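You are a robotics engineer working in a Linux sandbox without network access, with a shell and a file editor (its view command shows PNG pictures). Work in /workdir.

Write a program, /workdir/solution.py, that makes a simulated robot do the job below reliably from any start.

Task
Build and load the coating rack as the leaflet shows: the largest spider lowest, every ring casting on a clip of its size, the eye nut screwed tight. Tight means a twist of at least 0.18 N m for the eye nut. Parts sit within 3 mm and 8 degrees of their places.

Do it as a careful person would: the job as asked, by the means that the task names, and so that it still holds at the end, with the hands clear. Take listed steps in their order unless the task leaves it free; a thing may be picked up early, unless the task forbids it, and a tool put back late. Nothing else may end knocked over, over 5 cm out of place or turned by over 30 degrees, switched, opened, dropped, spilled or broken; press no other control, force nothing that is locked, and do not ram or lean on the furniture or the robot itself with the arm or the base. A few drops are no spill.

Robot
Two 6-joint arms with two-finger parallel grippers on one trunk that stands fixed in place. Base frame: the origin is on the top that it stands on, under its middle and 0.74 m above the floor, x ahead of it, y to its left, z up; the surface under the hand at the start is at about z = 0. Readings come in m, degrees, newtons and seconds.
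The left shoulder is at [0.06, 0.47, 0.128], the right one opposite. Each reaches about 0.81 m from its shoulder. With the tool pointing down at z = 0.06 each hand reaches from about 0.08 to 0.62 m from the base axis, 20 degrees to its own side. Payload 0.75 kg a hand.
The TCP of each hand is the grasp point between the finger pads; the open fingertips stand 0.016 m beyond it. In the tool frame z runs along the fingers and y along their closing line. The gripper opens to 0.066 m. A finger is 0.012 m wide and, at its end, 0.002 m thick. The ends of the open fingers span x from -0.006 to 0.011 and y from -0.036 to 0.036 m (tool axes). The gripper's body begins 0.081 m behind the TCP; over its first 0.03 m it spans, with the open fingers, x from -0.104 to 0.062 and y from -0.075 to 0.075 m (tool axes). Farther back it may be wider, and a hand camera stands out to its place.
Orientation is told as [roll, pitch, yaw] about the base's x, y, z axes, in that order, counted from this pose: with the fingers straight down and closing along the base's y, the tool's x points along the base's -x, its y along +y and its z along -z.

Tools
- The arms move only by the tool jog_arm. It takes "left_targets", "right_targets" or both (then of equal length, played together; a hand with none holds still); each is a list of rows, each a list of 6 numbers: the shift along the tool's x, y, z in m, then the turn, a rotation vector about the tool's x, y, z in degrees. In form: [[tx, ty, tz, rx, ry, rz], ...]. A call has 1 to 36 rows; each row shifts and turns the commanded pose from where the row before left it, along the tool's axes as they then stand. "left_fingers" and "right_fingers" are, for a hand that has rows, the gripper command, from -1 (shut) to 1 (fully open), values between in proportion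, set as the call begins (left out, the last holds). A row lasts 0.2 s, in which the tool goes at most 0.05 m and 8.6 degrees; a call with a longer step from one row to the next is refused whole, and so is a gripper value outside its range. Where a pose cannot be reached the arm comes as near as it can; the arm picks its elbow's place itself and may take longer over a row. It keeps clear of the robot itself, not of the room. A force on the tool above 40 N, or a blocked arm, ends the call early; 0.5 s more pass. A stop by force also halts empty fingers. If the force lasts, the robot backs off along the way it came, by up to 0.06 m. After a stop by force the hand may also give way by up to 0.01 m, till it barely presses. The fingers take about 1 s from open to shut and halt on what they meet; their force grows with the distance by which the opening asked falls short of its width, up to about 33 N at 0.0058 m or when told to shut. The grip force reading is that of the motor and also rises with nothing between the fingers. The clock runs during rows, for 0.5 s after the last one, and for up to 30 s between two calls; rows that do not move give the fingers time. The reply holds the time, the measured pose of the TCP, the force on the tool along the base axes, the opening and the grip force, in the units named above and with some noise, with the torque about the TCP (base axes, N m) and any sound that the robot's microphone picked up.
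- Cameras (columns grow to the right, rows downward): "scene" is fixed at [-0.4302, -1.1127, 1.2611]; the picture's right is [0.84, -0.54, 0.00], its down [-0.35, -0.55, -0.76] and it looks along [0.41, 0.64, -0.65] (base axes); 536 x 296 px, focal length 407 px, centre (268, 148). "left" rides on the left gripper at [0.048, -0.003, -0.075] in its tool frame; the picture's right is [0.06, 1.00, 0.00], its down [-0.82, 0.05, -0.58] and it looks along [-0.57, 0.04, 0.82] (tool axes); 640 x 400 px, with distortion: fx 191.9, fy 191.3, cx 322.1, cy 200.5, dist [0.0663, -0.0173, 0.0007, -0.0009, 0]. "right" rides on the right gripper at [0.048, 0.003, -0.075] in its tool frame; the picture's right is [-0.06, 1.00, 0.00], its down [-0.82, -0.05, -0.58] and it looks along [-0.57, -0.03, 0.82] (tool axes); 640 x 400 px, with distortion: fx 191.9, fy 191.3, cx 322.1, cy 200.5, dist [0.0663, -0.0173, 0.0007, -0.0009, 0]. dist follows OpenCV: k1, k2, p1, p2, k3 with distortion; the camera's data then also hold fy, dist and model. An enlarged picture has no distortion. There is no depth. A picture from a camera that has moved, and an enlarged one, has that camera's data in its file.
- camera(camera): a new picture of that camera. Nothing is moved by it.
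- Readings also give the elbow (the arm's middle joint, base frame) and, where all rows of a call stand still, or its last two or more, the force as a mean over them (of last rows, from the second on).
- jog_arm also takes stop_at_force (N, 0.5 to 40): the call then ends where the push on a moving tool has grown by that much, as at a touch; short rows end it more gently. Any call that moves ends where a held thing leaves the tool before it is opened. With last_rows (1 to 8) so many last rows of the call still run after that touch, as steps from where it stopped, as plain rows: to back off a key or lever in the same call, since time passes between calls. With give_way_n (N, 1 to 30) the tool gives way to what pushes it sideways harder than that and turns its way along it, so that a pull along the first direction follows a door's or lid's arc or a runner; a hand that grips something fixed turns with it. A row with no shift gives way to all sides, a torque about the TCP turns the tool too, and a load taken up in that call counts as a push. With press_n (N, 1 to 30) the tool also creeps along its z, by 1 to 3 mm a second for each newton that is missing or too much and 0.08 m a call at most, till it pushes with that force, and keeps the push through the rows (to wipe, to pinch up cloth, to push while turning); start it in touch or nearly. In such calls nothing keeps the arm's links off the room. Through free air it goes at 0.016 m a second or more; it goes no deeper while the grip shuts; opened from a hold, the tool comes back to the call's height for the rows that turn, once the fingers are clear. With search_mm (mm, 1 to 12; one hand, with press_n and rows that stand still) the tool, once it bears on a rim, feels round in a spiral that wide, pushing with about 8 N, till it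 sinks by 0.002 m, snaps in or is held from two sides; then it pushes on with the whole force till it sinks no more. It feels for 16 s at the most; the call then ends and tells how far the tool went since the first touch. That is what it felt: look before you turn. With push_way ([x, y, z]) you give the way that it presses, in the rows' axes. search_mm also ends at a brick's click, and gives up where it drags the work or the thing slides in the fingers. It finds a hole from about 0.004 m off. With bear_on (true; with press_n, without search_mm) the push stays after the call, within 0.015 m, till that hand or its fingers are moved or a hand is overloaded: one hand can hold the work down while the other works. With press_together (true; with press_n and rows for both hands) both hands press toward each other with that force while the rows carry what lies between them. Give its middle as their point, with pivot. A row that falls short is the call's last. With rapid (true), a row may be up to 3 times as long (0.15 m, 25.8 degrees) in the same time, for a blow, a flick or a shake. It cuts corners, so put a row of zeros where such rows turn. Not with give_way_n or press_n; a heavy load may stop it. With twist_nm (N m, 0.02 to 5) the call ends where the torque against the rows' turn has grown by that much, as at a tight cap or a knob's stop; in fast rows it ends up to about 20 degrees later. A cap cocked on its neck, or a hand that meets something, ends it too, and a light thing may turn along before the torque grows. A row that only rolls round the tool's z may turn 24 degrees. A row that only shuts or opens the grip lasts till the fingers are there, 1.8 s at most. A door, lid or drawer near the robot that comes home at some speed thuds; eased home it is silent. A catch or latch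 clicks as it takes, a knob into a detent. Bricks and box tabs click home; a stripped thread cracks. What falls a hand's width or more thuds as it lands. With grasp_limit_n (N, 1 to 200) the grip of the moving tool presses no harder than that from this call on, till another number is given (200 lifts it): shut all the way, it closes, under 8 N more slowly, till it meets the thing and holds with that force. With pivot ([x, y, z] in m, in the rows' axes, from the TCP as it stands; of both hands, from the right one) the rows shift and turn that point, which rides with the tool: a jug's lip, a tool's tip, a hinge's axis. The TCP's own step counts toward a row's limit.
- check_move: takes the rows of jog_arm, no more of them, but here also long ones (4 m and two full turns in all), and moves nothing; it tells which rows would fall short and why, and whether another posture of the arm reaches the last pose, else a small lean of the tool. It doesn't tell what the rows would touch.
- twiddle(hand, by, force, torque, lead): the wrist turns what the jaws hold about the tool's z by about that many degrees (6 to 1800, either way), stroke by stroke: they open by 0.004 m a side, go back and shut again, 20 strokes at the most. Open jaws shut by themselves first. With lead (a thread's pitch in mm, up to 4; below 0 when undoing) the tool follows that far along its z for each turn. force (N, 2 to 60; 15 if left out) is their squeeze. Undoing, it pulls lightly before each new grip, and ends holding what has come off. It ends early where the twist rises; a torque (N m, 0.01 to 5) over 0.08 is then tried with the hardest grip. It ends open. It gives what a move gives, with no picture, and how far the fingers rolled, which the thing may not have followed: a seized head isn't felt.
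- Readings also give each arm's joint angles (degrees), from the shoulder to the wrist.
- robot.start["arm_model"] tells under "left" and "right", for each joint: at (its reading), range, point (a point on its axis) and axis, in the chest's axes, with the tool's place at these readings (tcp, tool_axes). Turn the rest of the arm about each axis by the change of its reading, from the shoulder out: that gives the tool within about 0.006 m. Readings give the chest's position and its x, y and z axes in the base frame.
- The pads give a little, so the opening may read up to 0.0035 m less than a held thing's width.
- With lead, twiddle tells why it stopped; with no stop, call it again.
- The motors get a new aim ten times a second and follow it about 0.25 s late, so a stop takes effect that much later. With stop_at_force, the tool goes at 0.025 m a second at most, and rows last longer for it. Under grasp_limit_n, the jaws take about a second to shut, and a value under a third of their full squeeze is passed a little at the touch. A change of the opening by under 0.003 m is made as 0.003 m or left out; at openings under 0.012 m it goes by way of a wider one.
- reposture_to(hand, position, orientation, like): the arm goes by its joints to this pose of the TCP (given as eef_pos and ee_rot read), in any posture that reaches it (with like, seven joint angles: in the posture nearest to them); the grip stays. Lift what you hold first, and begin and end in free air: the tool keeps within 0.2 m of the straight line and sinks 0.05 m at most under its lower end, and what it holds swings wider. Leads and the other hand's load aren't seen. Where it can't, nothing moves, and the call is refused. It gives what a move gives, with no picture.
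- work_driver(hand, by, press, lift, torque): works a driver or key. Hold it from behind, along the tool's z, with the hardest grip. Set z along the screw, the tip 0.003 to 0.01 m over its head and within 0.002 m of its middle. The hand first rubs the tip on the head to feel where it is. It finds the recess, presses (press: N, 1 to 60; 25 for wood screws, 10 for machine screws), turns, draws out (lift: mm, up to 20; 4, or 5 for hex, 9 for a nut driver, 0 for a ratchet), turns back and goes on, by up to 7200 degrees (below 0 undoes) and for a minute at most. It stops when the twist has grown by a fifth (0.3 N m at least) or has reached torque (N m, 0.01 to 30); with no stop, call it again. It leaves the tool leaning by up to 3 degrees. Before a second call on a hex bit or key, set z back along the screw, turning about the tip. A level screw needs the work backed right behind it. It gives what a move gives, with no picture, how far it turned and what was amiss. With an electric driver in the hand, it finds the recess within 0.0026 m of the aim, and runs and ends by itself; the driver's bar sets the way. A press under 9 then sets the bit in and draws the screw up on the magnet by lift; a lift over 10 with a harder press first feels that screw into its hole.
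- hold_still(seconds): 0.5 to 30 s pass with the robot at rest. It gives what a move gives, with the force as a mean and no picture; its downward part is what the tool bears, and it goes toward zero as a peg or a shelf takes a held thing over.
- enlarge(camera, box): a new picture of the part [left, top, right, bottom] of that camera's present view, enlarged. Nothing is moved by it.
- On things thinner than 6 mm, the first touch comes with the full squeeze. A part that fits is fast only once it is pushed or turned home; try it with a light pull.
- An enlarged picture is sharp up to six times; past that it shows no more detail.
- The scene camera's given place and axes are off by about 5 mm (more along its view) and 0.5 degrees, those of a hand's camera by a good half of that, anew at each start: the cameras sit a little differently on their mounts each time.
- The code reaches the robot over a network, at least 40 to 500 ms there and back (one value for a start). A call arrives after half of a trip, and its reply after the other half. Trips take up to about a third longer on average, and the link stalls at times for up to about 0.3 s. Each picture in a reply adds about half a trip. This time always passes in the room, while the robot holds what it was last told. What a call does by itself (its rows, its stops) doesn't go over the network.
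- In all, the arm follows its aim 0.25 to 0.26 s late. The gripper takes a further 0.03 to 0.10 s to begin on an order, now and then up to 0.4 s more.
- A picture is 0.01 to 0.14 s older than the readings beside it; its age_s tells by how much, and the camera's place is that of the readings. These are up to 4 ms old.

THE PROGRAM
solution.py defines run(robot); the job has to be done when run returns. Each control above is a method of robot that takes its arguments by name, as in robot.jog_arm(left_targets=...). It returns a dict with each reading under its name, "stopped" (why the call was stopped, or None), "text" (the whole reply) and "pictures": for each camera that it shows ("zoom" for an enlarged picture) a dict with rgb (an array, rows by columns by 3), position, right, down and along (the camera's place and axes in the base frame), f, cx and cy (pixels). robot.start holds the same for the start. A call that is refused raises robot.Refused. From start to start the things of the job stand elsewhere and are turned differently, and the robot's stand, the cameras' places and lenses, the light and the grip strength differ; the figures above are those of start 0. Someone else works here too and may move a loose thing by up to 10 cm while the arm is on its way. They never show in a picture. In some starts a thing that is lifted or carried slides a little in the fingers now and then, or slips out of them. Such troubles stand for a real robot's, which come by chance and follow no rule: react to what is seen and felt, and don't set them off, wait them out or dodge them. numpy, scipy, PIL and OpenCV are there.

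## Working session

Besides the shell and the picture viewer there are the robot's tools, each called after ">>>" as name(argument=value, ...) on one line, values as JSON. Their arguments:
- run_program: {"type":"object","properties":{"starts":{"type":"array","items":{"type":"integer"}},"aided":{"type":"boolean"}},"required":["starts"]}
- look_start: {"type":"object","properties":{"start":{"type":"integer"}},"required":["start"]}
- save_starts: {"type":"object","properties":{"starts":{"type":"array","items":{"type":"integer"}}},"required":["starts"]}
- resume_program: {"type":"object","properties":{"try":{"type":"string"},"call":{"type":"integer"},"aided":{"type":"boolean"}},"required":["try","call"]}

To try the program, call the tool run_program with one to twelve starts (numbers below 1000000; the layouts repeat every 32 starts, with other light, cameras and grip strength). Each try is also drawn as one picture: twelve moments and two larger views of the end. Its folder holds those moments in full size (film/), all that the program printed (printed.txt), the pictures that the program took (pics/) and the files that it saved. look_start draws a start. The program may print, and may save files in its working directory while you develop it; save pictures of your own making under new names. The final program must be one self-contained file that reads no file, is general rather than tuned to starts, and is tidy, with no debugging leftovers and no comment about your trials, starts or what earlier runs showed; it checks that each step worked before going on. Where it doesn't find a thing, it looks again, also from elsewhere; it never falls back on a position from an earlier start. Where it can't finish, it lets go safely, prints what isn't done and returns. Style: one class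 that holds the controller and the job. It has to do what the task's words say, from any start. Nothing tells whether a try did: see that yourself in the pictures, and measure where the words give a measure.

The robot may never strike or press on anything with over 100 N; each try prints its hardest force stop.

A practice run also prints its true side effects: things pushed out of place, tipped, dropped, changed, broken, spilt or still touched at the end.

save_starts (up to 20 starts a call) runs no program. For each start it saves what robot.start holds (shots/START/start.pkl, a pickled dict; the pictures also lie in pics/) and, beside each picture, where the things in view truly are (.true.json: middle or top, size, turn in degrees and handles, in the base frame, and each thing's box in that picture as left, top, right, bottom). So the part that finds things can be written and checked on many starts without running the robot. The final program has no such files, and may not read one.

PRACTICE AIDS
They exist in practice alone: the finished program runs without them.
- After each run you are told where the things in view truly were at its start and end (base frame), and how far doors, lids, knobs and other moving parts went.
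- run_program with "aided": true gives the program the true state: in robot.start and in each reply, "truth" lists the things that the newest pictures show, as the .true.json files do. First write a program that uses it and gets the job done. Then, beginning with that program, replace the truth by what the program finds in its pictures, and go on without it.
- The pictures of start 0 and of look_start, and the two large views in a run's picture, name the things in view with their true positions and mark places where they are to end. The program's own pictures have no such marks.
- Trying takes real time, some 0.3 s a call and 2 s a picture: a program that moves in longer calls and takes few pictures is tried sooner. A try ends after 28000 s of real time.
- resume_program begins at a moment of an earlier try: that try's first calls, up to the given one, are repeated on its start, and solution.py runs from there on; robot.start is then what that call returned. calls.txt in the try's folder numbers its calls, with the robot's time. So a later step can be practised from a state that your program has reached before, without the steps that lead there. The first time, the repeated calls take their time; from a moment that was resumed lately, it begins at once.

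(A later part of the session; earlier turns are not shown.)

>>> run_program(starts=[9,14,15,16,17,18,19,20,21,22], aided=true)

```text
start 9: the program ran to its end; ended at 1527 s after 768 calls; force stops 0; side effects: none; picture: runs/036_start9/film.png
truly, at the start (base frame, m): spacer middle [0.487, -0.295, 0.008], turned -115.0 degrees; large spider middle [0.285, -0.175, 0.01], turned -45.0 degrees; large ring casting middle [0.303, 0.463, 0.023], turned -18.0 degrees; large ring casting middle [0.282, 0.401, 0.023], turned -18.0 degrees; large ring casting middle [0.262, 0.338, 0.023], turned -18.0 degrees; large ring casting middle [0.241, 0.275, 0.023], turned -18.0 degrees; spacer middle [0.395, -0.333, 0.008], turned -90.0 degrees; medium spider middle [0.245, -0.368, 0.01], turned -42.0 degrees; medium ring casting middle [0.377, 0.439, 0.023], turned -18.0 degrees; medium ring casting middle [0.356, 0.376, 0.023], turned -18.0 degrees; medium ring casting middle [0.336, 0.314, 0.023], turned -18.0 degrees; medium ring casting middle [0.315, 0.251, 0.023], turned -18.0 degrees; spacer middle [0.366, -0.526, 0.008], turned 66.0 degrees; small spider middle [0.445, -0.155, 0.01], turned -45.0 degrees; small ring casting middle [0.441, 0.418, 0.023], turned -18.0 degrees; small ring casting middle [0.421, 0.355, 0.023], turned -18.0 degrees
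truly, at the end (base frame, m): spacer middle [0.309, 0.06, 0.098], turned -27.0 degrees; large spider middle [0.309, 0.061, 0.044], turned -92.0 degrees; large ring casting middle [0.31, 0.135, 0.039], turned 88.0 degrees; large ring casting middle [0.234, 0.061, 0.039], turned 178.0 degrees; large ring casting middle [0.309, -0.015, 0.039], turned -92.0 degrees; large ring casting middle [0.384, 0.061, 0.039], turned -2.0 degrees; spacer middle [0.309, 0.061, 0.062], turned -5.0 degrees; medium spider middle [0.309, 0.06, 0.08], turned 132.0 degrees; medium ring casting middle [0.354, 0.104, 0.075], turned 42.0 degrees; medium ring casting middle [0.265, 0.017, 0.075], turned -138.0 degrees; medium ring casting middle [0.353, 0.015, 0.075], turned -47.0 degrees; medium ring casting middle [0.267, 0.105, 0.075], turned 133.0 degrees; spacer middle [0.31, 0.06, 0.026], turned 10.0 degrees; small spider middle [0.309, 0.061, 0.116], turned -3.0 degrees; small ring casting middle [0.359, 0.06, 0.111], turned -3.0 degrees; small ring casting middle [0.31, 0.111, 0.111], turned 87.0 degrees
98 aside:collar Trying again: the collar is not where it was.
 [102 put away]
107 aside:collar S LS LR LR LR LR S MS MR MR MR MR S SS SR SR SR SR C LN> N |||||||16 20 19 26 25 30 26 34 base 0.04
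The rack is built and loaded, its eye nut tight.
cpu 76 calls 768

start 14: the program ran to its end; ended at 1264 s after 669 calls; force stops 0; side effects: none; picture: runs/036_start14/film.png
truly, at the start (base frame, m): spacer middle [0.463, 0.008, 0.008], turned 53.0 degrees; large spider middle [0.269, -0.273, 0.01], turned -38.0 degrees; large ring casting middle [0.211, 0.313, 0.023], turned -8.0 degrees; large ring casting middle [0.202, 0.248, 0.023], turned -8.0 degrees; large ring casting middle [0.193, 0.182, 0.023], turned -8.0 degrees; large ring casting middle [0.184, 0.117, 0.023], turned -8.0 degrees; spacer middle [0.458, -0.439, 0.008], turned 134.0 degrees; medium spider middle [0.252, -0.564, 0.01], turned 167.0 degrees; medium ring casting middle [0.288, 0.302, 0.023], turned -8.0 degrees; medium ring casting middle [0.279, 0.237, 0.023], turned -8.0 degrees; medium ring casting middle [0.27, 0.171, 0.023], turned -8.0 degrees; medium ring casting middle [0.261, 0.106, 0.023], turned -8.0 degrees; spacer middle [0.401, -0.459, 0.008], turned -20.0 degrees; small spider middle [0.445, -0.255, 0.01], turned -45.0 degrees; small ring casting middle [0.356, 0.293, 0.023], turned -8.0 degrees; small ring casting middle [0.347, 0.227, 0.023], turned -8.0 degrees
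truly, at the end (base frame, m): spacer middle [0.31, -0.039, 0.098], turned 113.0 degrees; large spider middle [0.31, -0.04, 0.044], turned -180.0 degrees; large ring casting middle [0.308, 0.035, 0.039], turned 89.0 degrees; large ring casting middle [0.385, -0.038, 0.039], turned 0.0 degrees; large ring casting middle [0.312, -0.115, 0.039], turned -90.0 degrees; large ring casting middle [0.235, -0.041, 0.039], turned -180.0 degrees; spacer middle [0.309, -0.04, 0.026], turned -26.0 degrees; medium spider middle [0.31, -0.04, 0.08], turned 135.0 degrees; medium ring casting middle [0.267, -0.084, 0.075], turned -135.0 degrees; medium ring casting middle [0.265, 0.004, 0.075], turned 135.0 degrees; medium ring casting middle [0.354, -0.082, 0.075], turned 135.0 degrees; medium ring casting middle [0.353, 0.005, 0.075], turned 45.0 degrees; spacer middle [0.31, -0.04, 0.062], turned 92.0 degrees; small spider middle [0.31, -0.04, 0.116], turned 89.0 degrees; small ring casting middle [0.361, -0.039, 0.111], turned 0.0 degrees; small ring casting middle [0.259, -0.041, 0.111], turned 180.0 degrees
S LS LR LR> LR> LR> LR LR> LR LR S MS MR> MR   # 407 jog_arm STOPPED stopped in row 13 (right hand): the held thing left the tool; the commanded pose is now the measured one []
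Trying again: the right arm was stopped on its way.
 [407 put away]
MR MR MR MR> MR S SS SR SR SR Stopping: no hand can get at the small ring.
Not done: 1 x collar not fitted, 1 x small ring not fitted, eye nut not tight.
cpu 86 calls 669

start 15: the program ran to its end; ended at 1538 s after 804 calls; force stops 0; side effects: none; picture: runs/036_start15/film.png
truly, at the start (base frame, m): spacer middle [0.413, 0.031, 0.008], turned -108.0 degrees; large spider middle [0.285, -0.225, 0.01], turned -45.0 degrees; large ring casting middle [0.261, 0.365, 0.023], turned 0.0 degrees; large ring casting middle [0.261, 0.299, 0.023], turned 0.0 degrees; large ring casting middle [0.261, 0.233, 0.023], turned 0.0 degrees; large ring casting middle [0.261, 0.167, 0.023], turned 0.0 degrees; spacer middle [0.586, -0.204, 0.008], turned 163.0 degrees; medium spider middle [0.245, -0.441, 0.01], turned -47.0 degrees; medium ring casting middle [0.339, 0.365, 0.023], turned 0.0 degrees; medium ring casting middle [0.339, 0.299, 0.023], turned 0.0 degrees; medium ring casting middle [0.339, 0.233, 0.023], turned 0.0 degrees; medium ring casting middle [0.339, 0.167, 0.023], turned 0.0 degrees; spacer middle [0.478, -0.404, 0.008], turned 159.0 degrees; small spider middle [0.445, -0.205, 0.01], turned -45.0 degrees; small ring casting middle [0.407, 0.365, 0.023], turned 0.0 degrees; small ring casting middle [0.407, 0.299, 0.023], turned 0.0 degrees
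truly, at the end (base frame, m): spacer middle [0.301, 0.023, 0.062], turned -25.0 degrees; large spider middle [0.3, 0.023, 0.044], turned -93.0 degrees; large ring casting middle [0.298, -0.052, 0.039], turned -94.0 degrees; large ring casting middle [0.225, 0.026, 0.039], turned 177.0 degrees; large ring casting middle [0.303, 0.097, 0.039], turned 87.0 degrees; large ring casting middle [0.376, 0.02, 0.039], turned -3.0 degrees; spacer middle [0.301, 0.023, 0.098], turned -142.0 degrees; medium spider middle [0.301, 0.023, 0.08], turned -138.0 degrees; medium ring casting middle [0.255, -0.02, 0.075], turned -139.0 degrees; medium ring casting middle [0.346, 0.065, 0.075], turned 41.0 degrees; medium ring casting middle [0.259, 0.068, 0.075], turned 132.0 degrees; medium ring casting middle [0.343, -0.023, 0.075], turned -49.0 degrees; spacer middle [0.301, 0.023, 0.026], turned 164.0 degrees; small spider middle [0.301, 0.023, 0.116], turned 85.0 degrees; small ring casting middle [0.303, 0.073, 0.111], turned 85.0 degrees; small ring casting middle [0.25, 0.025, 0.111], turned 175.0 degrees
S 129 aside:spacer LS LR LR LR LR> LR S MS MR MR MR MR S SS SR SR SR SR C LN> LN> N |||| [724 rack [-3.4  4.   0.   0.   0.  -0. ]]
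|||17 21 24 21 23 27 30 35 base 0.04
The rack is built and loaded, its eye nut tight.
cpu 97 calls 804

start 16: the program ran to its end; ended at 1844 s after 872 calls; force stops 0; side effects: none; picture: runs/036_start16/film.png
truly, at the start (base frame, m): spacer middle [0.392, -0.182, 0.008], turned -115.0 degrees; large spider middle [0.285, -0.075, 0.01], turned -45.0 degrees; large ring casting middle [0.295, 0.565, 0.023], turned -29.0 degrees; large ring casting middle [0.263, 0.508, 0.023], turned -29.0 degrees; large ring casting middle [0.231, 0.45, 0.023], turned -29.0 degrees; large ring casting middle [0.2, 0.392, 0.023], turned -29.0 degrees; spacer middle [0.438, -0.263, 0.008], turned -29.0 degrees; medium spider middle [0.212, -0.261, 0.01], turned -68.0 degrees; medium ring casting middle [0.363, 0.528, 0.023], turned -29.0 degrees; medium ring casting middle [0.332, 0.47, 0.023], turned -29.0 degrees; medium ring casting middle [0.3, 0.412, 0.023], turned -29.0 degrees; medium ring casting middle [0.268, 0.354, 0.023], turned -29.0 degrees; spacer middle [0.391, -0.289, 0.008], turned -122.0 degrees; small spider middle [0.445, -0.055, 0.01], turned -45.0 degrees; small ring casting middle [0.423, 0.495, 0.023], turned -29.0 degrees; small ring casting middle [0.391, 0.437, 0.023], turned -29.0 degrees
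truly, at the end (base frame, m): spacer middle [0.311, 0.16, 0.098], turned 58.0 degrees; large spider middle [0.311, 0.159, 0.044], turned -2.0 degrees; large ring casting middle [0.386, 0.159, 0.039], turned -2.0 degrees; large ring casting middle [0.311, 0.234, 0.039], turned 87.0 degrees; large ring casting middle [0.236, 0.16, 0.039], turned 178.0 degrees; large ring casting middle [0.311, 0.084, 0.039], turned -91.0 degrees; spacer middle [0.31, 0.16, 0.026], turned 97.0 degrees; medium spider middle [0.311, 0.16, 0.08], turned -138.0 degrees; medium ring casting middle [0.354, 0.115, 0.075], turned -48.0 degrees; medium ring casting middle [0.355, 0.202, 0.075], turned 42.0 degrees; medium ring casting middle [0.268, 0.204, 0.075], turned 132.0 degrees; medium ring casting middle [0.266, 0.117, 0.075], turned -138.0 degrees; spacer middle [0.311, 0.159, 0.062], turned -38.0 degrees; small spider middle [0.311, 0.159, 0.116], turned -4.0 degrees; small ring casting middle [0.361, 0.157, 0.111], turned -4.0 degrees; small ring casting middle [0.313, 0.21, 0.111], turned 87.0 degrees
S> S LS LR LR LR LR S> S MS> MS MR MR MR MR S> S SS SR SR SR SR C> C LN> LN> N |||||||15 17 24 22 23 25 30 28 base 0.03
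The rack is built and loaded, its eye nut tight.
cpu 130 calls 872

start 17: the program ran to its end; ended at 1250 s after 651 calls; force stops 0; side effects: none; picture: runs/036_start17/film.png
truly, at the start (base frame, m): spacer middle [0.396, -0.203, 0.008], turned -88.0 degrees; large spider middle [0.285, -0.075, 0.01], turned -45.0 degrees; large ring casting middle [0.219, 0.543, 0.023], turned 4.0 degrees; large ring casting middle [0.223, 0.477, 0.023], turned 4.0 degrees; large ring casting middle [0.228, 0.411, 0.023], turned 4.0 degrees; large ring casting middle [0.232, 0.346, 0.023], turned 4.0 degrees; spacer middle [0.481, -0.283, 0.008], turned 175.0 degrees; medium spider middle [0.24, -0.272, 0.01], turned -49.0 degrees; medium ring casting middle [0.297, 0.548, 0.023], turned 4.0 degrees; medium ring casting middle [0.301, 0.482, 0.023], turned 4.0 degrees; medium ring casting middle [0.305, 0.416, 0.023], turned 4.0 degrees; medium ring casting middle [0.31, 0.35, 0.023], turned 4.0 degrees; spacer middle [0.404, -0.365, 0.008], turned -109.0 degrees; small spider middle [0.445, -0.055, 0.01], turned -45.0 degrees; small ring casting middle [0.365, 0.552, 0.023], turned 4.0 degrees; small ring casting middle [0.369, 0.486, 0.023], turned 4.0 degrees
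truly, at the end (base frame, m): spacer middle [0.31, 0.16, 0.062], turned 33.0 degrees; large spider middle [0.31, 0.16, 0.044], turned 0.0 degrees; large ring casting middle [0.235, 0.158, 0.039], turned 180.0 degrees; large ring casting middle [0.312, 0.085, 0.039], turned -90.0 degrees; large ring casting middle [0.309, 0.235, 0.039], turned 90.0 degrees; large ring casting middle [0.385, 0.162, 0.039], turned 0.0 degrees; spacer middle [0.31, 0.16, 0.098], turned 177.0 degrees; medium spider middle [0.31, 0.16, 0.08], turned -44.0 degrees; medium ring casting middle [0.356, 0.117, 0.075], turned -44.0 degrees; medium ring casting middle [0.268, 0.114, 0.075], turned -135.0 degrees; medium ring casting middle [0.265, 0.201, 0.075], turned 136.0 degrees; medium ring casting middle [0.353, 0.205, 0.075], turned 46.0 degrees; spacer middle [0.31, 0.161, 0.026], turned -109.0 degrees; small spider middle [0.31, 0.16, 0.116], turned 0.0 degrees; small ring casting middle [0.309, 0.21, 0.111], turned 90.0 degrees; small ring casting middle [0.26, 0.158, 0.111], turned 180.0 degrees
S LS LR LR LR LR S MS> Trying again: the medium spider is not where it was.
 [309 put away]
MS> MS MR MR MR MR S SS SR Trying again: the small ring has shifted in the fingers.
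 [514 put away]
SR SR SR Stopping: no hand can get at the small ring.
Not done: 1 x collar not fitted, 1 x small ring not fitted, eye nut not tight.
cpu 105 calls 651

start 18: the program ran to its end; ended at 1367 s after 744 calls; force stops 0; side effects: none; picture: runs/036_start18/film.png
truly, at the start (base frame, m): spacer middle [0.47, -0.293, 0.008], turned -123.0 degrees; large spider middle [0.233, -0.182, 0.01], turned -43.0 degrees; large ring casting middle [0.308, 0.516, 0.023], turned -26.0 degrees; large ring casting middle [0.279, 0.457, 0.023], turned -26.0 degrees; large ring casting middle [0.25, 0.397, 0.023], turned -26.0 degrees; large ring casting middle [0.221, 0.338, 0.023], turned -26.0 degrees; spacer middle [0.399, -0.302, 0.008], turned -108.0 degrees; medium spider middle [0.27, -0.345, 0.01], turned -45.0 degrees; medium ring casting middle [0.378, 0.481, 0.023], turned -26.0 degrees; medium ring casting middle [0.349, 0.422, 0.023], turned -26.0 degrees; medium ring casting middle [0.32, 0.363, 0.023], turned -26.0 degrees; medium ring casting middle [0.291, 0.304, 0.023], turned -26.0 degrees; spacer middle [0.421, -0.414, 0.008], turned -96.0 degrees; small spider middle [0.445, -0.155, 0.01], turned -45.0 degrees; small ring casting middle [0.41, 0.392, 0.023], turned -26.0 degrees; small ring casting middle [0.381, 0.333, 0.023], turned -26.0 degrees
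truly, at the end (base frame, m): spacer middle [0.308, 0.062, 0.062], turned -26.0 degrees; large spider middle [0.308, 0.062, 0.044], turned -92.0 degrees; large ring casting middle [0.306, -0.013, 0.039], turned -92.0 degrees; large ring casting middle [0.233, 0.062, 0.039], turned 178.0 degrees; large ring casting middle [0.382, 0.061, 0.039], turned -2.0 degrees; large ring casting middle [0.308, 0.136, 0.039], turned 88.0 degrees; spacer middle [0.308, 0.062, 0.026], turned -20.0 degrees; medium spider middle [0.308, 0.062, 0.08], turned -138.0 degrees; medium ring casting middle [0.351, 0.016, 0.075], turned -47.0 degrees; medium ring casting middle [0.263, 0.018, 0.075], turned -137.0 degrees; medium ring casting middle [0.265, 0.107, 0.075], turned 132.0 degrees; medium ring casting middle [0.353, 0.105, 0.075], turned 42.0 degrees; spacer middle [0.308, 0.062, 0.098], turned -96.0 degrees; small spider middle [0.308, 0.061, 0.116], turned -5.0 degrees; small ring casting middle [0.258, 0.064, 0.111], turned 175.0 degrees; small ring casting middle [0.358, 0.059, 0.111], turned -5.0 degrees
S LS LR LR LR LR S MS MR MR MR MR S SS SR SR SR SR C N ||||||12 15 21 22 22 25 26 32 base 0.04
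The rack is built and loaded, its eye nut tight.
cpu 39 calls 744

start 19: the program ran to its end; ended at 1565 s after 818 calls; force stops 0; side effects: none; picture: runs/036_start19/film.png
truly, at the start (base frame, m): spacer middle [0.386, -0.349, 0.008], turned 72.0 degrees; large spider middle [0.285, -0.075, 0.01], turned -45.0 degrees; large ring casting middle [0.223, 0.542, 0.023], turned 23.0 degrees; large ring casting middle [0.249, 0.482, 0.023], turned 23.0 degrees; large ring casting middle [0.274, 0.421, 0.023], turned 23.0 degrees; large ring casting middle [0.299, 0.36, 0.023], turned 23.0 degrees; medium spider middle [0.142, -0.259, 0.01], turned -74.0 degrees; medium ring casting middle [0.295, 0.572, 0.023], turned 23.0 degrees; medium ring casting middle [0.321, 0.511, 0.023], turned 23.0 degrees; medium ring casting middle [0.346, 0.45, 0.023], turned 23.0 degrees; medium ring casting middle [0.371, 0.389, 0.023], turned 23.0 degrees; spacer middle [0.379, -0.259, 0.008], turned -119.0 degrees; small spider middle [0.445, -0.055, 0.01], turned -45.0 degrees; small ring casting middle [0.358, 0.598, 0.023], turned 23.0 degrees; small ring casting middle [0.384, 0.537, 0.023], turned 23.0 degrees; small ring casting middle [0.409, 0.476, 0.023], turned 23.0 degrees
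truly, at the end (base frame, m): spacer middle [0.311, 0.159, 0.026], turned -28.0 degrees; large spider middle [0.311, 0.159, 0.044], turned -1.0 degrees; large ring casting middle [0.312, 0.234, 0.039], turned 88.0 degrees; large ring casting middle [0.236, 0.159, 0.039], turned 178.0 degrees; large ring casting middle [0.312, 0.084, 0.039], turned -91.0 degrees; large ring casting middle [0.387, 0.158, 0.039], turned -1.0 degrees; spacer middle [0.312, 0.159, 0.098], turned 81.0 degrees; medium spider middle [0.312, 0.159, 0.08], turned -47.0 degrees; medium ring casting middle [0.267, 0.115, 0.075], turned -138.0 degrees; medium ring casting middle [0.355, 0.113, 0.075], turned -47.0 degrees; medium ring casting middle [0.269, 0.202, 0.075], turned 132.0 degrees; medium ring casting middle [0.356, 0.202, 0.075], turned 42.0 degrees; spacer middle [0.311, 0.159, 0.062], turned 33.0 degrees; small spider middle [0.312, 0.159, 0.116], turned -94.0 degrees; small ring casting middle [0.261, 0.161, 0.111], turned 175.0 degrees; small ring casting middle [0.313, 0.209, 0.111], turned 86.0 degrees
104 aside:collar S> S LS LR LR LR LR S MS> MS MR MR MR MR S> S SS SR SR SR SR C N  [658 find rack]
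||||||20 21 17 23 24 24 26 32 base 0.04
The rack is built and loaded, its eye nut tight.
cpu 103 calls 818

start 20: the program ran to its end; ended at 1046 s after 591 calls; force stops 0; side effects: none; picture: runs/036_start20/film.png
truly, at the start (base frame, m): spacer middle [0.399, -0.343, 0.008], turned -92.0 degrees; large spider middle [0.28, -0.23, 0.01], turned -49.0 degrees; large ring casting middle [0.245, 0.395, 0.023], turned 13.0 degrees; large ring casting middle [0.26, 0.331, 0.023], turned 13.0 degrees; large ring casting middle [0.274, 0.266, 0.023], turned 13.0 degrees; large ring casting middle [0.289, 0.202, 0.023], turned 13.0 degrees; spacer middle [0.462, -0.408, 0.008], turned -107.0 degrees; medium spider middle [0.27, -0.395, 0.01], turned -45.0 degrees; medium ring casting middle [0.321, 0.412, 0.023], turned 13.0 degrees; medium ring casting middle [0.336, 0.348, 0.023], turned 13.0 degrees; medium ring casting middle [0.35, 0.283, 0.023], turned 13.0 degrees; medium ring casting middle [0.365, 0.219, 0.023], turned 13.0 degrees; spacer middle [0.459, -0.454, 0.008], turned 178.0 degrees; small spider middle [0.445, -0.205, 0.01], turned -45.0 degrees; small ring casting middle [0.388, 0.427, 0.023], turned 13.0 degrees; small ring casting middle [0.402, 0.362, 0.023], turned 13.0 degrees
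truly, at the end (base frame, m): spacer middle [0.311, 0.01, 0.062], turned 121.0 degrees; large spider middle [0.31, 0.01, 0.044], turned -90.0 degrees; large ring casting middle [0.311, -0.064, 0.039], turned -91.0 degrees; large ring casting middle [0.235, 0.008, 0.039], turned 180.0 degrees; large ring casting middle [0.308, 0.085, 0.039], turned 90.0 degrees; large ring casting middle [0.385, 0.012, 0.039], turned 0.0 degrees; spacer middle [0.31, 0.01, 0.098], turned -76.0 degrees; medium spider middle [0.31, 0.01, 0.08], turned -135.0 degrees; medium ring casting middle [0.265, 0.052, 0.075], turned 136.0 degrees; medium ring casting middle [0.353, 0.055, 0.075], turned 44.0 degrees; medium ring casting middle [0.355, -0.032, 0.075], turned -44.0 degrees; medium ring casting middle [0.268, -0.036, 0.075], turned -135.0 degrees; spacer middle [0.31, 0.009, 0.026], turned -155.0 degrees; small spider middle [0.31, 0.01, 0.116], turned 90.0 degrees; small ring casting middle [0.312, -0.04, 0.111], turned -90.0 degrees; small ring casting middle [0.261, 0.009, 0.111], turned -179.0 degrees
S LS LR LR LR LR> LR S MS MR MR MR MR S SS SR SR   # 522 jog_arm STOPPED stopped in row 12 (left hand): the held thing left the tool; the commanded pose is now the measured one []
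Trying again: the left arm was stopped on its way.
 [522 put away]
SR Trying again: the fingers do not get down round the small ring.
 [539 put away]
SR SR Stopping: no hand can get at the small ring.
Not done: 1 x collar not fitted, 1 x small ring not fitted, eye nut not tight.
cpu 56 calls 591

start 21: the program ran to its end; ended at 1679 s after 889 calls; force stops 0; side effects: none; picture: runs/036_start21/film.png
truly, at the start (base frame, m): spacer middle [0.417, -0.188, 0.008], turned -78.0 degrees; large spider middle [0.285, -0.075, 0.01], turned -45.0 degrees; large ring casting middle [0.271, 0.523, 0.023], turned 8.0 degrees; large ring casting middle [0.28, 0.458, 0.023], turned 8.0 degrees; large ring casting middle [0.289, 0.392, 0.023], turned 8.0 degrees; large ring casting middle [0.298, 0.327, 0.023], turned 8.0 degrees; spacer middle [0.485, -0.338, 0.008], turned -13.0 degrees; medium spider middle [0.211, -0.264, 0.01], turned -62.0 degrees; medium ring casting middle [0.348, 0.534, 0.023], turned 8.0 degrees; medium ring casting middle [0.357, 0.468, 0.023], turned 8.0 degrees; medium ring casting middle [0.366, 0.403, 0.023], turned 8.0 degrees; medium ring casting middle [0.375, 0.337, 0.023], turned 8.0 degrees; spacer middle [0.382, -0.285, 0.008], turned -69.0 degrees; small spider middle [0.445, -0.055, 0.01], turned -45.0 degrees; small ring casting middle [0.415, 0.543, 0.023], turned 8.0 degrees; small ring casting middle [0.424, 0.477, 0.023], turned 8.0 degrees
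truly, at the end (base frame, m): spacer middle [0.309, 0.161, 0.098], turned -113.0 degrees; large spider middle [0.31, 0.16, 0.044], turned -3.0 degrees; large ring casting middle [0.234, 0.162, 0.039], turned 177.0 degrees; large ring casting middle [0.308, 0.085, 0.039], turned -92.0 degrees; large ring casting middle [0.384, 0.159, 0.039], turned -3.0 degrees; large ring casting middle [0.312, 0.235, 0.039], turned 87.0 degrees; spacer middle [0.31, 0.16, 0.062], turned 104.0 degrees; medium spider middle [0.309, 0.16, 0.08], turned -48.0 degrees; medium ring casting middle [0.354, 0.203, 0.075], turned 41.0 degrees; medium ring casting middle [0.264, 0.117, 0.075], turned -138.0 degrees; medium ring casting middle [0.352, 0.115, 0.075], turned -48.0 degrees; medium ring casting middle [0.266, 0.205, 0.075], turned 132.0 degrees; spacer middle [0.31, 0.16, 0.026], turned 127.0 degrees; small spider middle [0.31, 0.16, 0.116], turned -5.0 degrees; small ring casting middle [0.36, 0.158, 0.111], turned -5.0 degrees; small ring casting middle [0.312, 0.211, 0.111], turned 85.0 degrees
S> S LS   # 163 jog_arm STOPPED stopped in row 7 (left hand): the held thing left the tool; the commanded pose is now the measured one []
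Trying again: the large spider is not in the fingers.
 [163 put away]
LS LR LR LR LR S> S MS> MS MR MR MR MR S> S SS SR SR SR SR C> C LN> LN>   # 685 jog_arm STOPPED stopped in row 16 (right hand): the held thing left the tool; the commanded pose is now the measured one []
Trying again: the right arm was stopped on its way.
 [685 put away]
LN> N ||||||14 15 16 15 23 20 26 32 base 0.03
The rack is built and loaded, its eye nut tight.
cpu 148 calls 889

start 22: the program ran to its end; ended at 1458 s after 797 calls; force stops 0; side effects: none; picture: runs/036_start22/film.png
truly, at the start (base frame, m): spacer middle [0.416, -0.343, 0.008], turned -92.0 degrees; large spider middle [0.285, -0.225, 0.01], turned -45.0 degrees; large ring casting middle [0.258, 0.364, 0.023], turned 2.0 degrees; large ring casting middle [0.26, 0.298, 0.023], turned 2.0 degrees; large ring casting middle [0.262, 0.232, 0.023], turned 2.0 degrees; large ring casting middle [0.264, 0.166, 0.023], turned 2.0 degrees; spacer middle [0.475, -0.498, 0.008], turned 2.0 degrees; medium spider middle [0.257, -0.441, 0.01], turned -61.0 degrees; medium ring casting middle [0.336, 0.366, 0.023], turned 2.0 degrees; medium ring casting middle [0.338, 0.3, 0.023], turned 2.0 degrees; medium ring casting middle [0.34, 0.234, 0.023], turned 2.0 degrees; medium ring casting middle [0.342, 0.168, 0.023], turned 2.0 degrees; spacer middle [0.407, -0.482, 0.008], turned -94.0 degrees; small spider middle [0.445, -0.205, 0.01], turned -45.0 degrees; small ring casting middle [0.404, 0.367, 0.023], turned 2.0 degrees; small ring casting middle [0.406, 0.301, 0.023], turned 2.0 degrees
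truly, at the end (base frame, m): spacer middle [0.306, 0.017, 0.098], turned 80.0 degrees; large spider middle [0.306, 0.017, 0.044], turned -93.0 degrees; large ring casting middle [0.304, -0.058, 0.039], turned -93.0 degrees; large ring casting middle [0.231, 0.019, 0.039], turned 177.0 degrees; large ring casting middle [0.309, 0.092, 0.039], turned 87.0 degrees; large ring casting middle [0.382, 0.015, 0.039], turned -3.0 degrees; spacer middle [0.306, 0.017, 0.062], turned -33.0 degrees; medium spider middle [0.306, 0.018, 0.08], turned -140.0 degrees; medium ring casting middle [0.352, 0.059, 0.075], turned 40.0 degrees; medium ring casting middle [0.259, -0.024, 0.075], turned -140.0 degrees; medium ring casting middle [0.264, 0.064, 0.075], turned 129.0 degrees; medium ring casting middle [0.347, -0.029, 0.075], turned -50.0 degrees; spacer middle [0.306, 0.018, 0.026], turned -63.0 degrees; small spider middle [0.306, 0.017, 0.116], turned 85.0 degrees; small ring casting middle [0.309, 0.068, 0.111], turned 85.0 degrees; small ring casting middle [0.255, 0.02, 0.111], turned 175.0 degrees
S LS LR LR LR LR> LR S MS MR MR MR MR S SS SR SR SR SR C LN> N |||||||18 21 18 21 22 26 28 33 base 0.03
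The rack is built and loaded, its eye nut tight.
cpu 72 calls 797
```

```bash
cd /workdir; ls; wc -l src/*; ls runs | tail -15; cat dev/w5.py; cat dev/off.py
```

```text
dev
pics
runs
shots
solution.py
src
start0
view
  185 src/a_geom.py
  211 src/b_shapes.py
  153 src/c_vision.py
  226 src/d_motion.py
  334 src/e_seeing.py
  137 src/f_plan.py
  231 src/g_hands.py
   75 src/h_nut.py
   79 src/i_job.py
    3 src/z_end.py
 1634 total
035_start5
035_start6
035_start7
035_start8
035_start9
036_start14
036_start15
036_start16
036_start17
036_start18
036_start19
036_start20
036_start21
036_start22
036_start9
from off import *
b,P,L=builder('035_start9',None)
print([ (t.kind,(b.middle(t)*1e3).round()) for t in b.things if not t.fitted])
t=b.all_of('collar')[0]; balls=b.obstacles(t)
for h in HANDS:
    rows=[]
    for g in t.shape.grasps:
        p=b.tool_on(t.pose,g); ps=(p,shift(z=HOVER)@p)
        rows.append((min(reach_left(h,q) for q in ps)*1e3,min(room_around(h,q,g.width+SPARE_OPENING,balls) for q in ps)*1e3,yaw_of(p@DOWN)/DEG,np.arcsin(p[2,0])/DEG))
    rows=np.array(rows); print(h,rows[np.argsort(-np.minimum(rows[:,0],rows[:,1]))[:6]].round(0))
"""offline helper: a builder restored from a run's snapshot"""
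import sys,zlib; sys.path.insert(0,'/workdir/dev')
from v import *
from core import *
np.set_printoptions(precision=2,suppress=True,linewidth=170)
def tw(T): return to_twist(T)*[1e3,1e3,1e3,57.3,57.3,57.3]
def builder(run,name='found',cls=RackBuilder):
    L=load(run); e=[e for e in L if e['kind']=='snap' and (name is None or e['name']==name)][-1]
    b=cls.__new__(cls); b.__dict__.update(pickle.loads(zlib.decompress(e['data'])))
    for t in b.things: t.shape=SHAPES[t.kind]
    return b,{e['n']:e for e in L if e['kind']=='pic'},L
def draw(pic,*fits,sc=.7,txt=''):
    im=cv2.resize(cv2.resize(pic['rgb'][:,:,::-1],(640,400)),None,fx=sc,fy=sc,interpolation=cv2.INTER_AREA)
    for f in fits:
        if f.count:
            for u,g in zip(f.outline.uv,f.good): cv2.circle(im,tuple(np.round((u*[640/pic['rgb'].shape[1],400/pic['rgb'].shape[0]]+.5)*sc-.5).astype(int).tolist()),1,(0,0,255) if g else (255,255,0),-1)
        txt+=' %.2f'%f.share
    cv2.putText(im,txt,(4,14),0,0.5,(255,0,255),1); return im
def sheet(ims,cols=4,out='/workdir/view/a.png'):
    ims=list(ims)
    while len(ims)%cols: ims.append(ims[0]*0)
    cv2.imwrite(out,np.vstack([np.hstack(ims[i:i+cols]) for i in range(0,len(ims),cols)]))
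```

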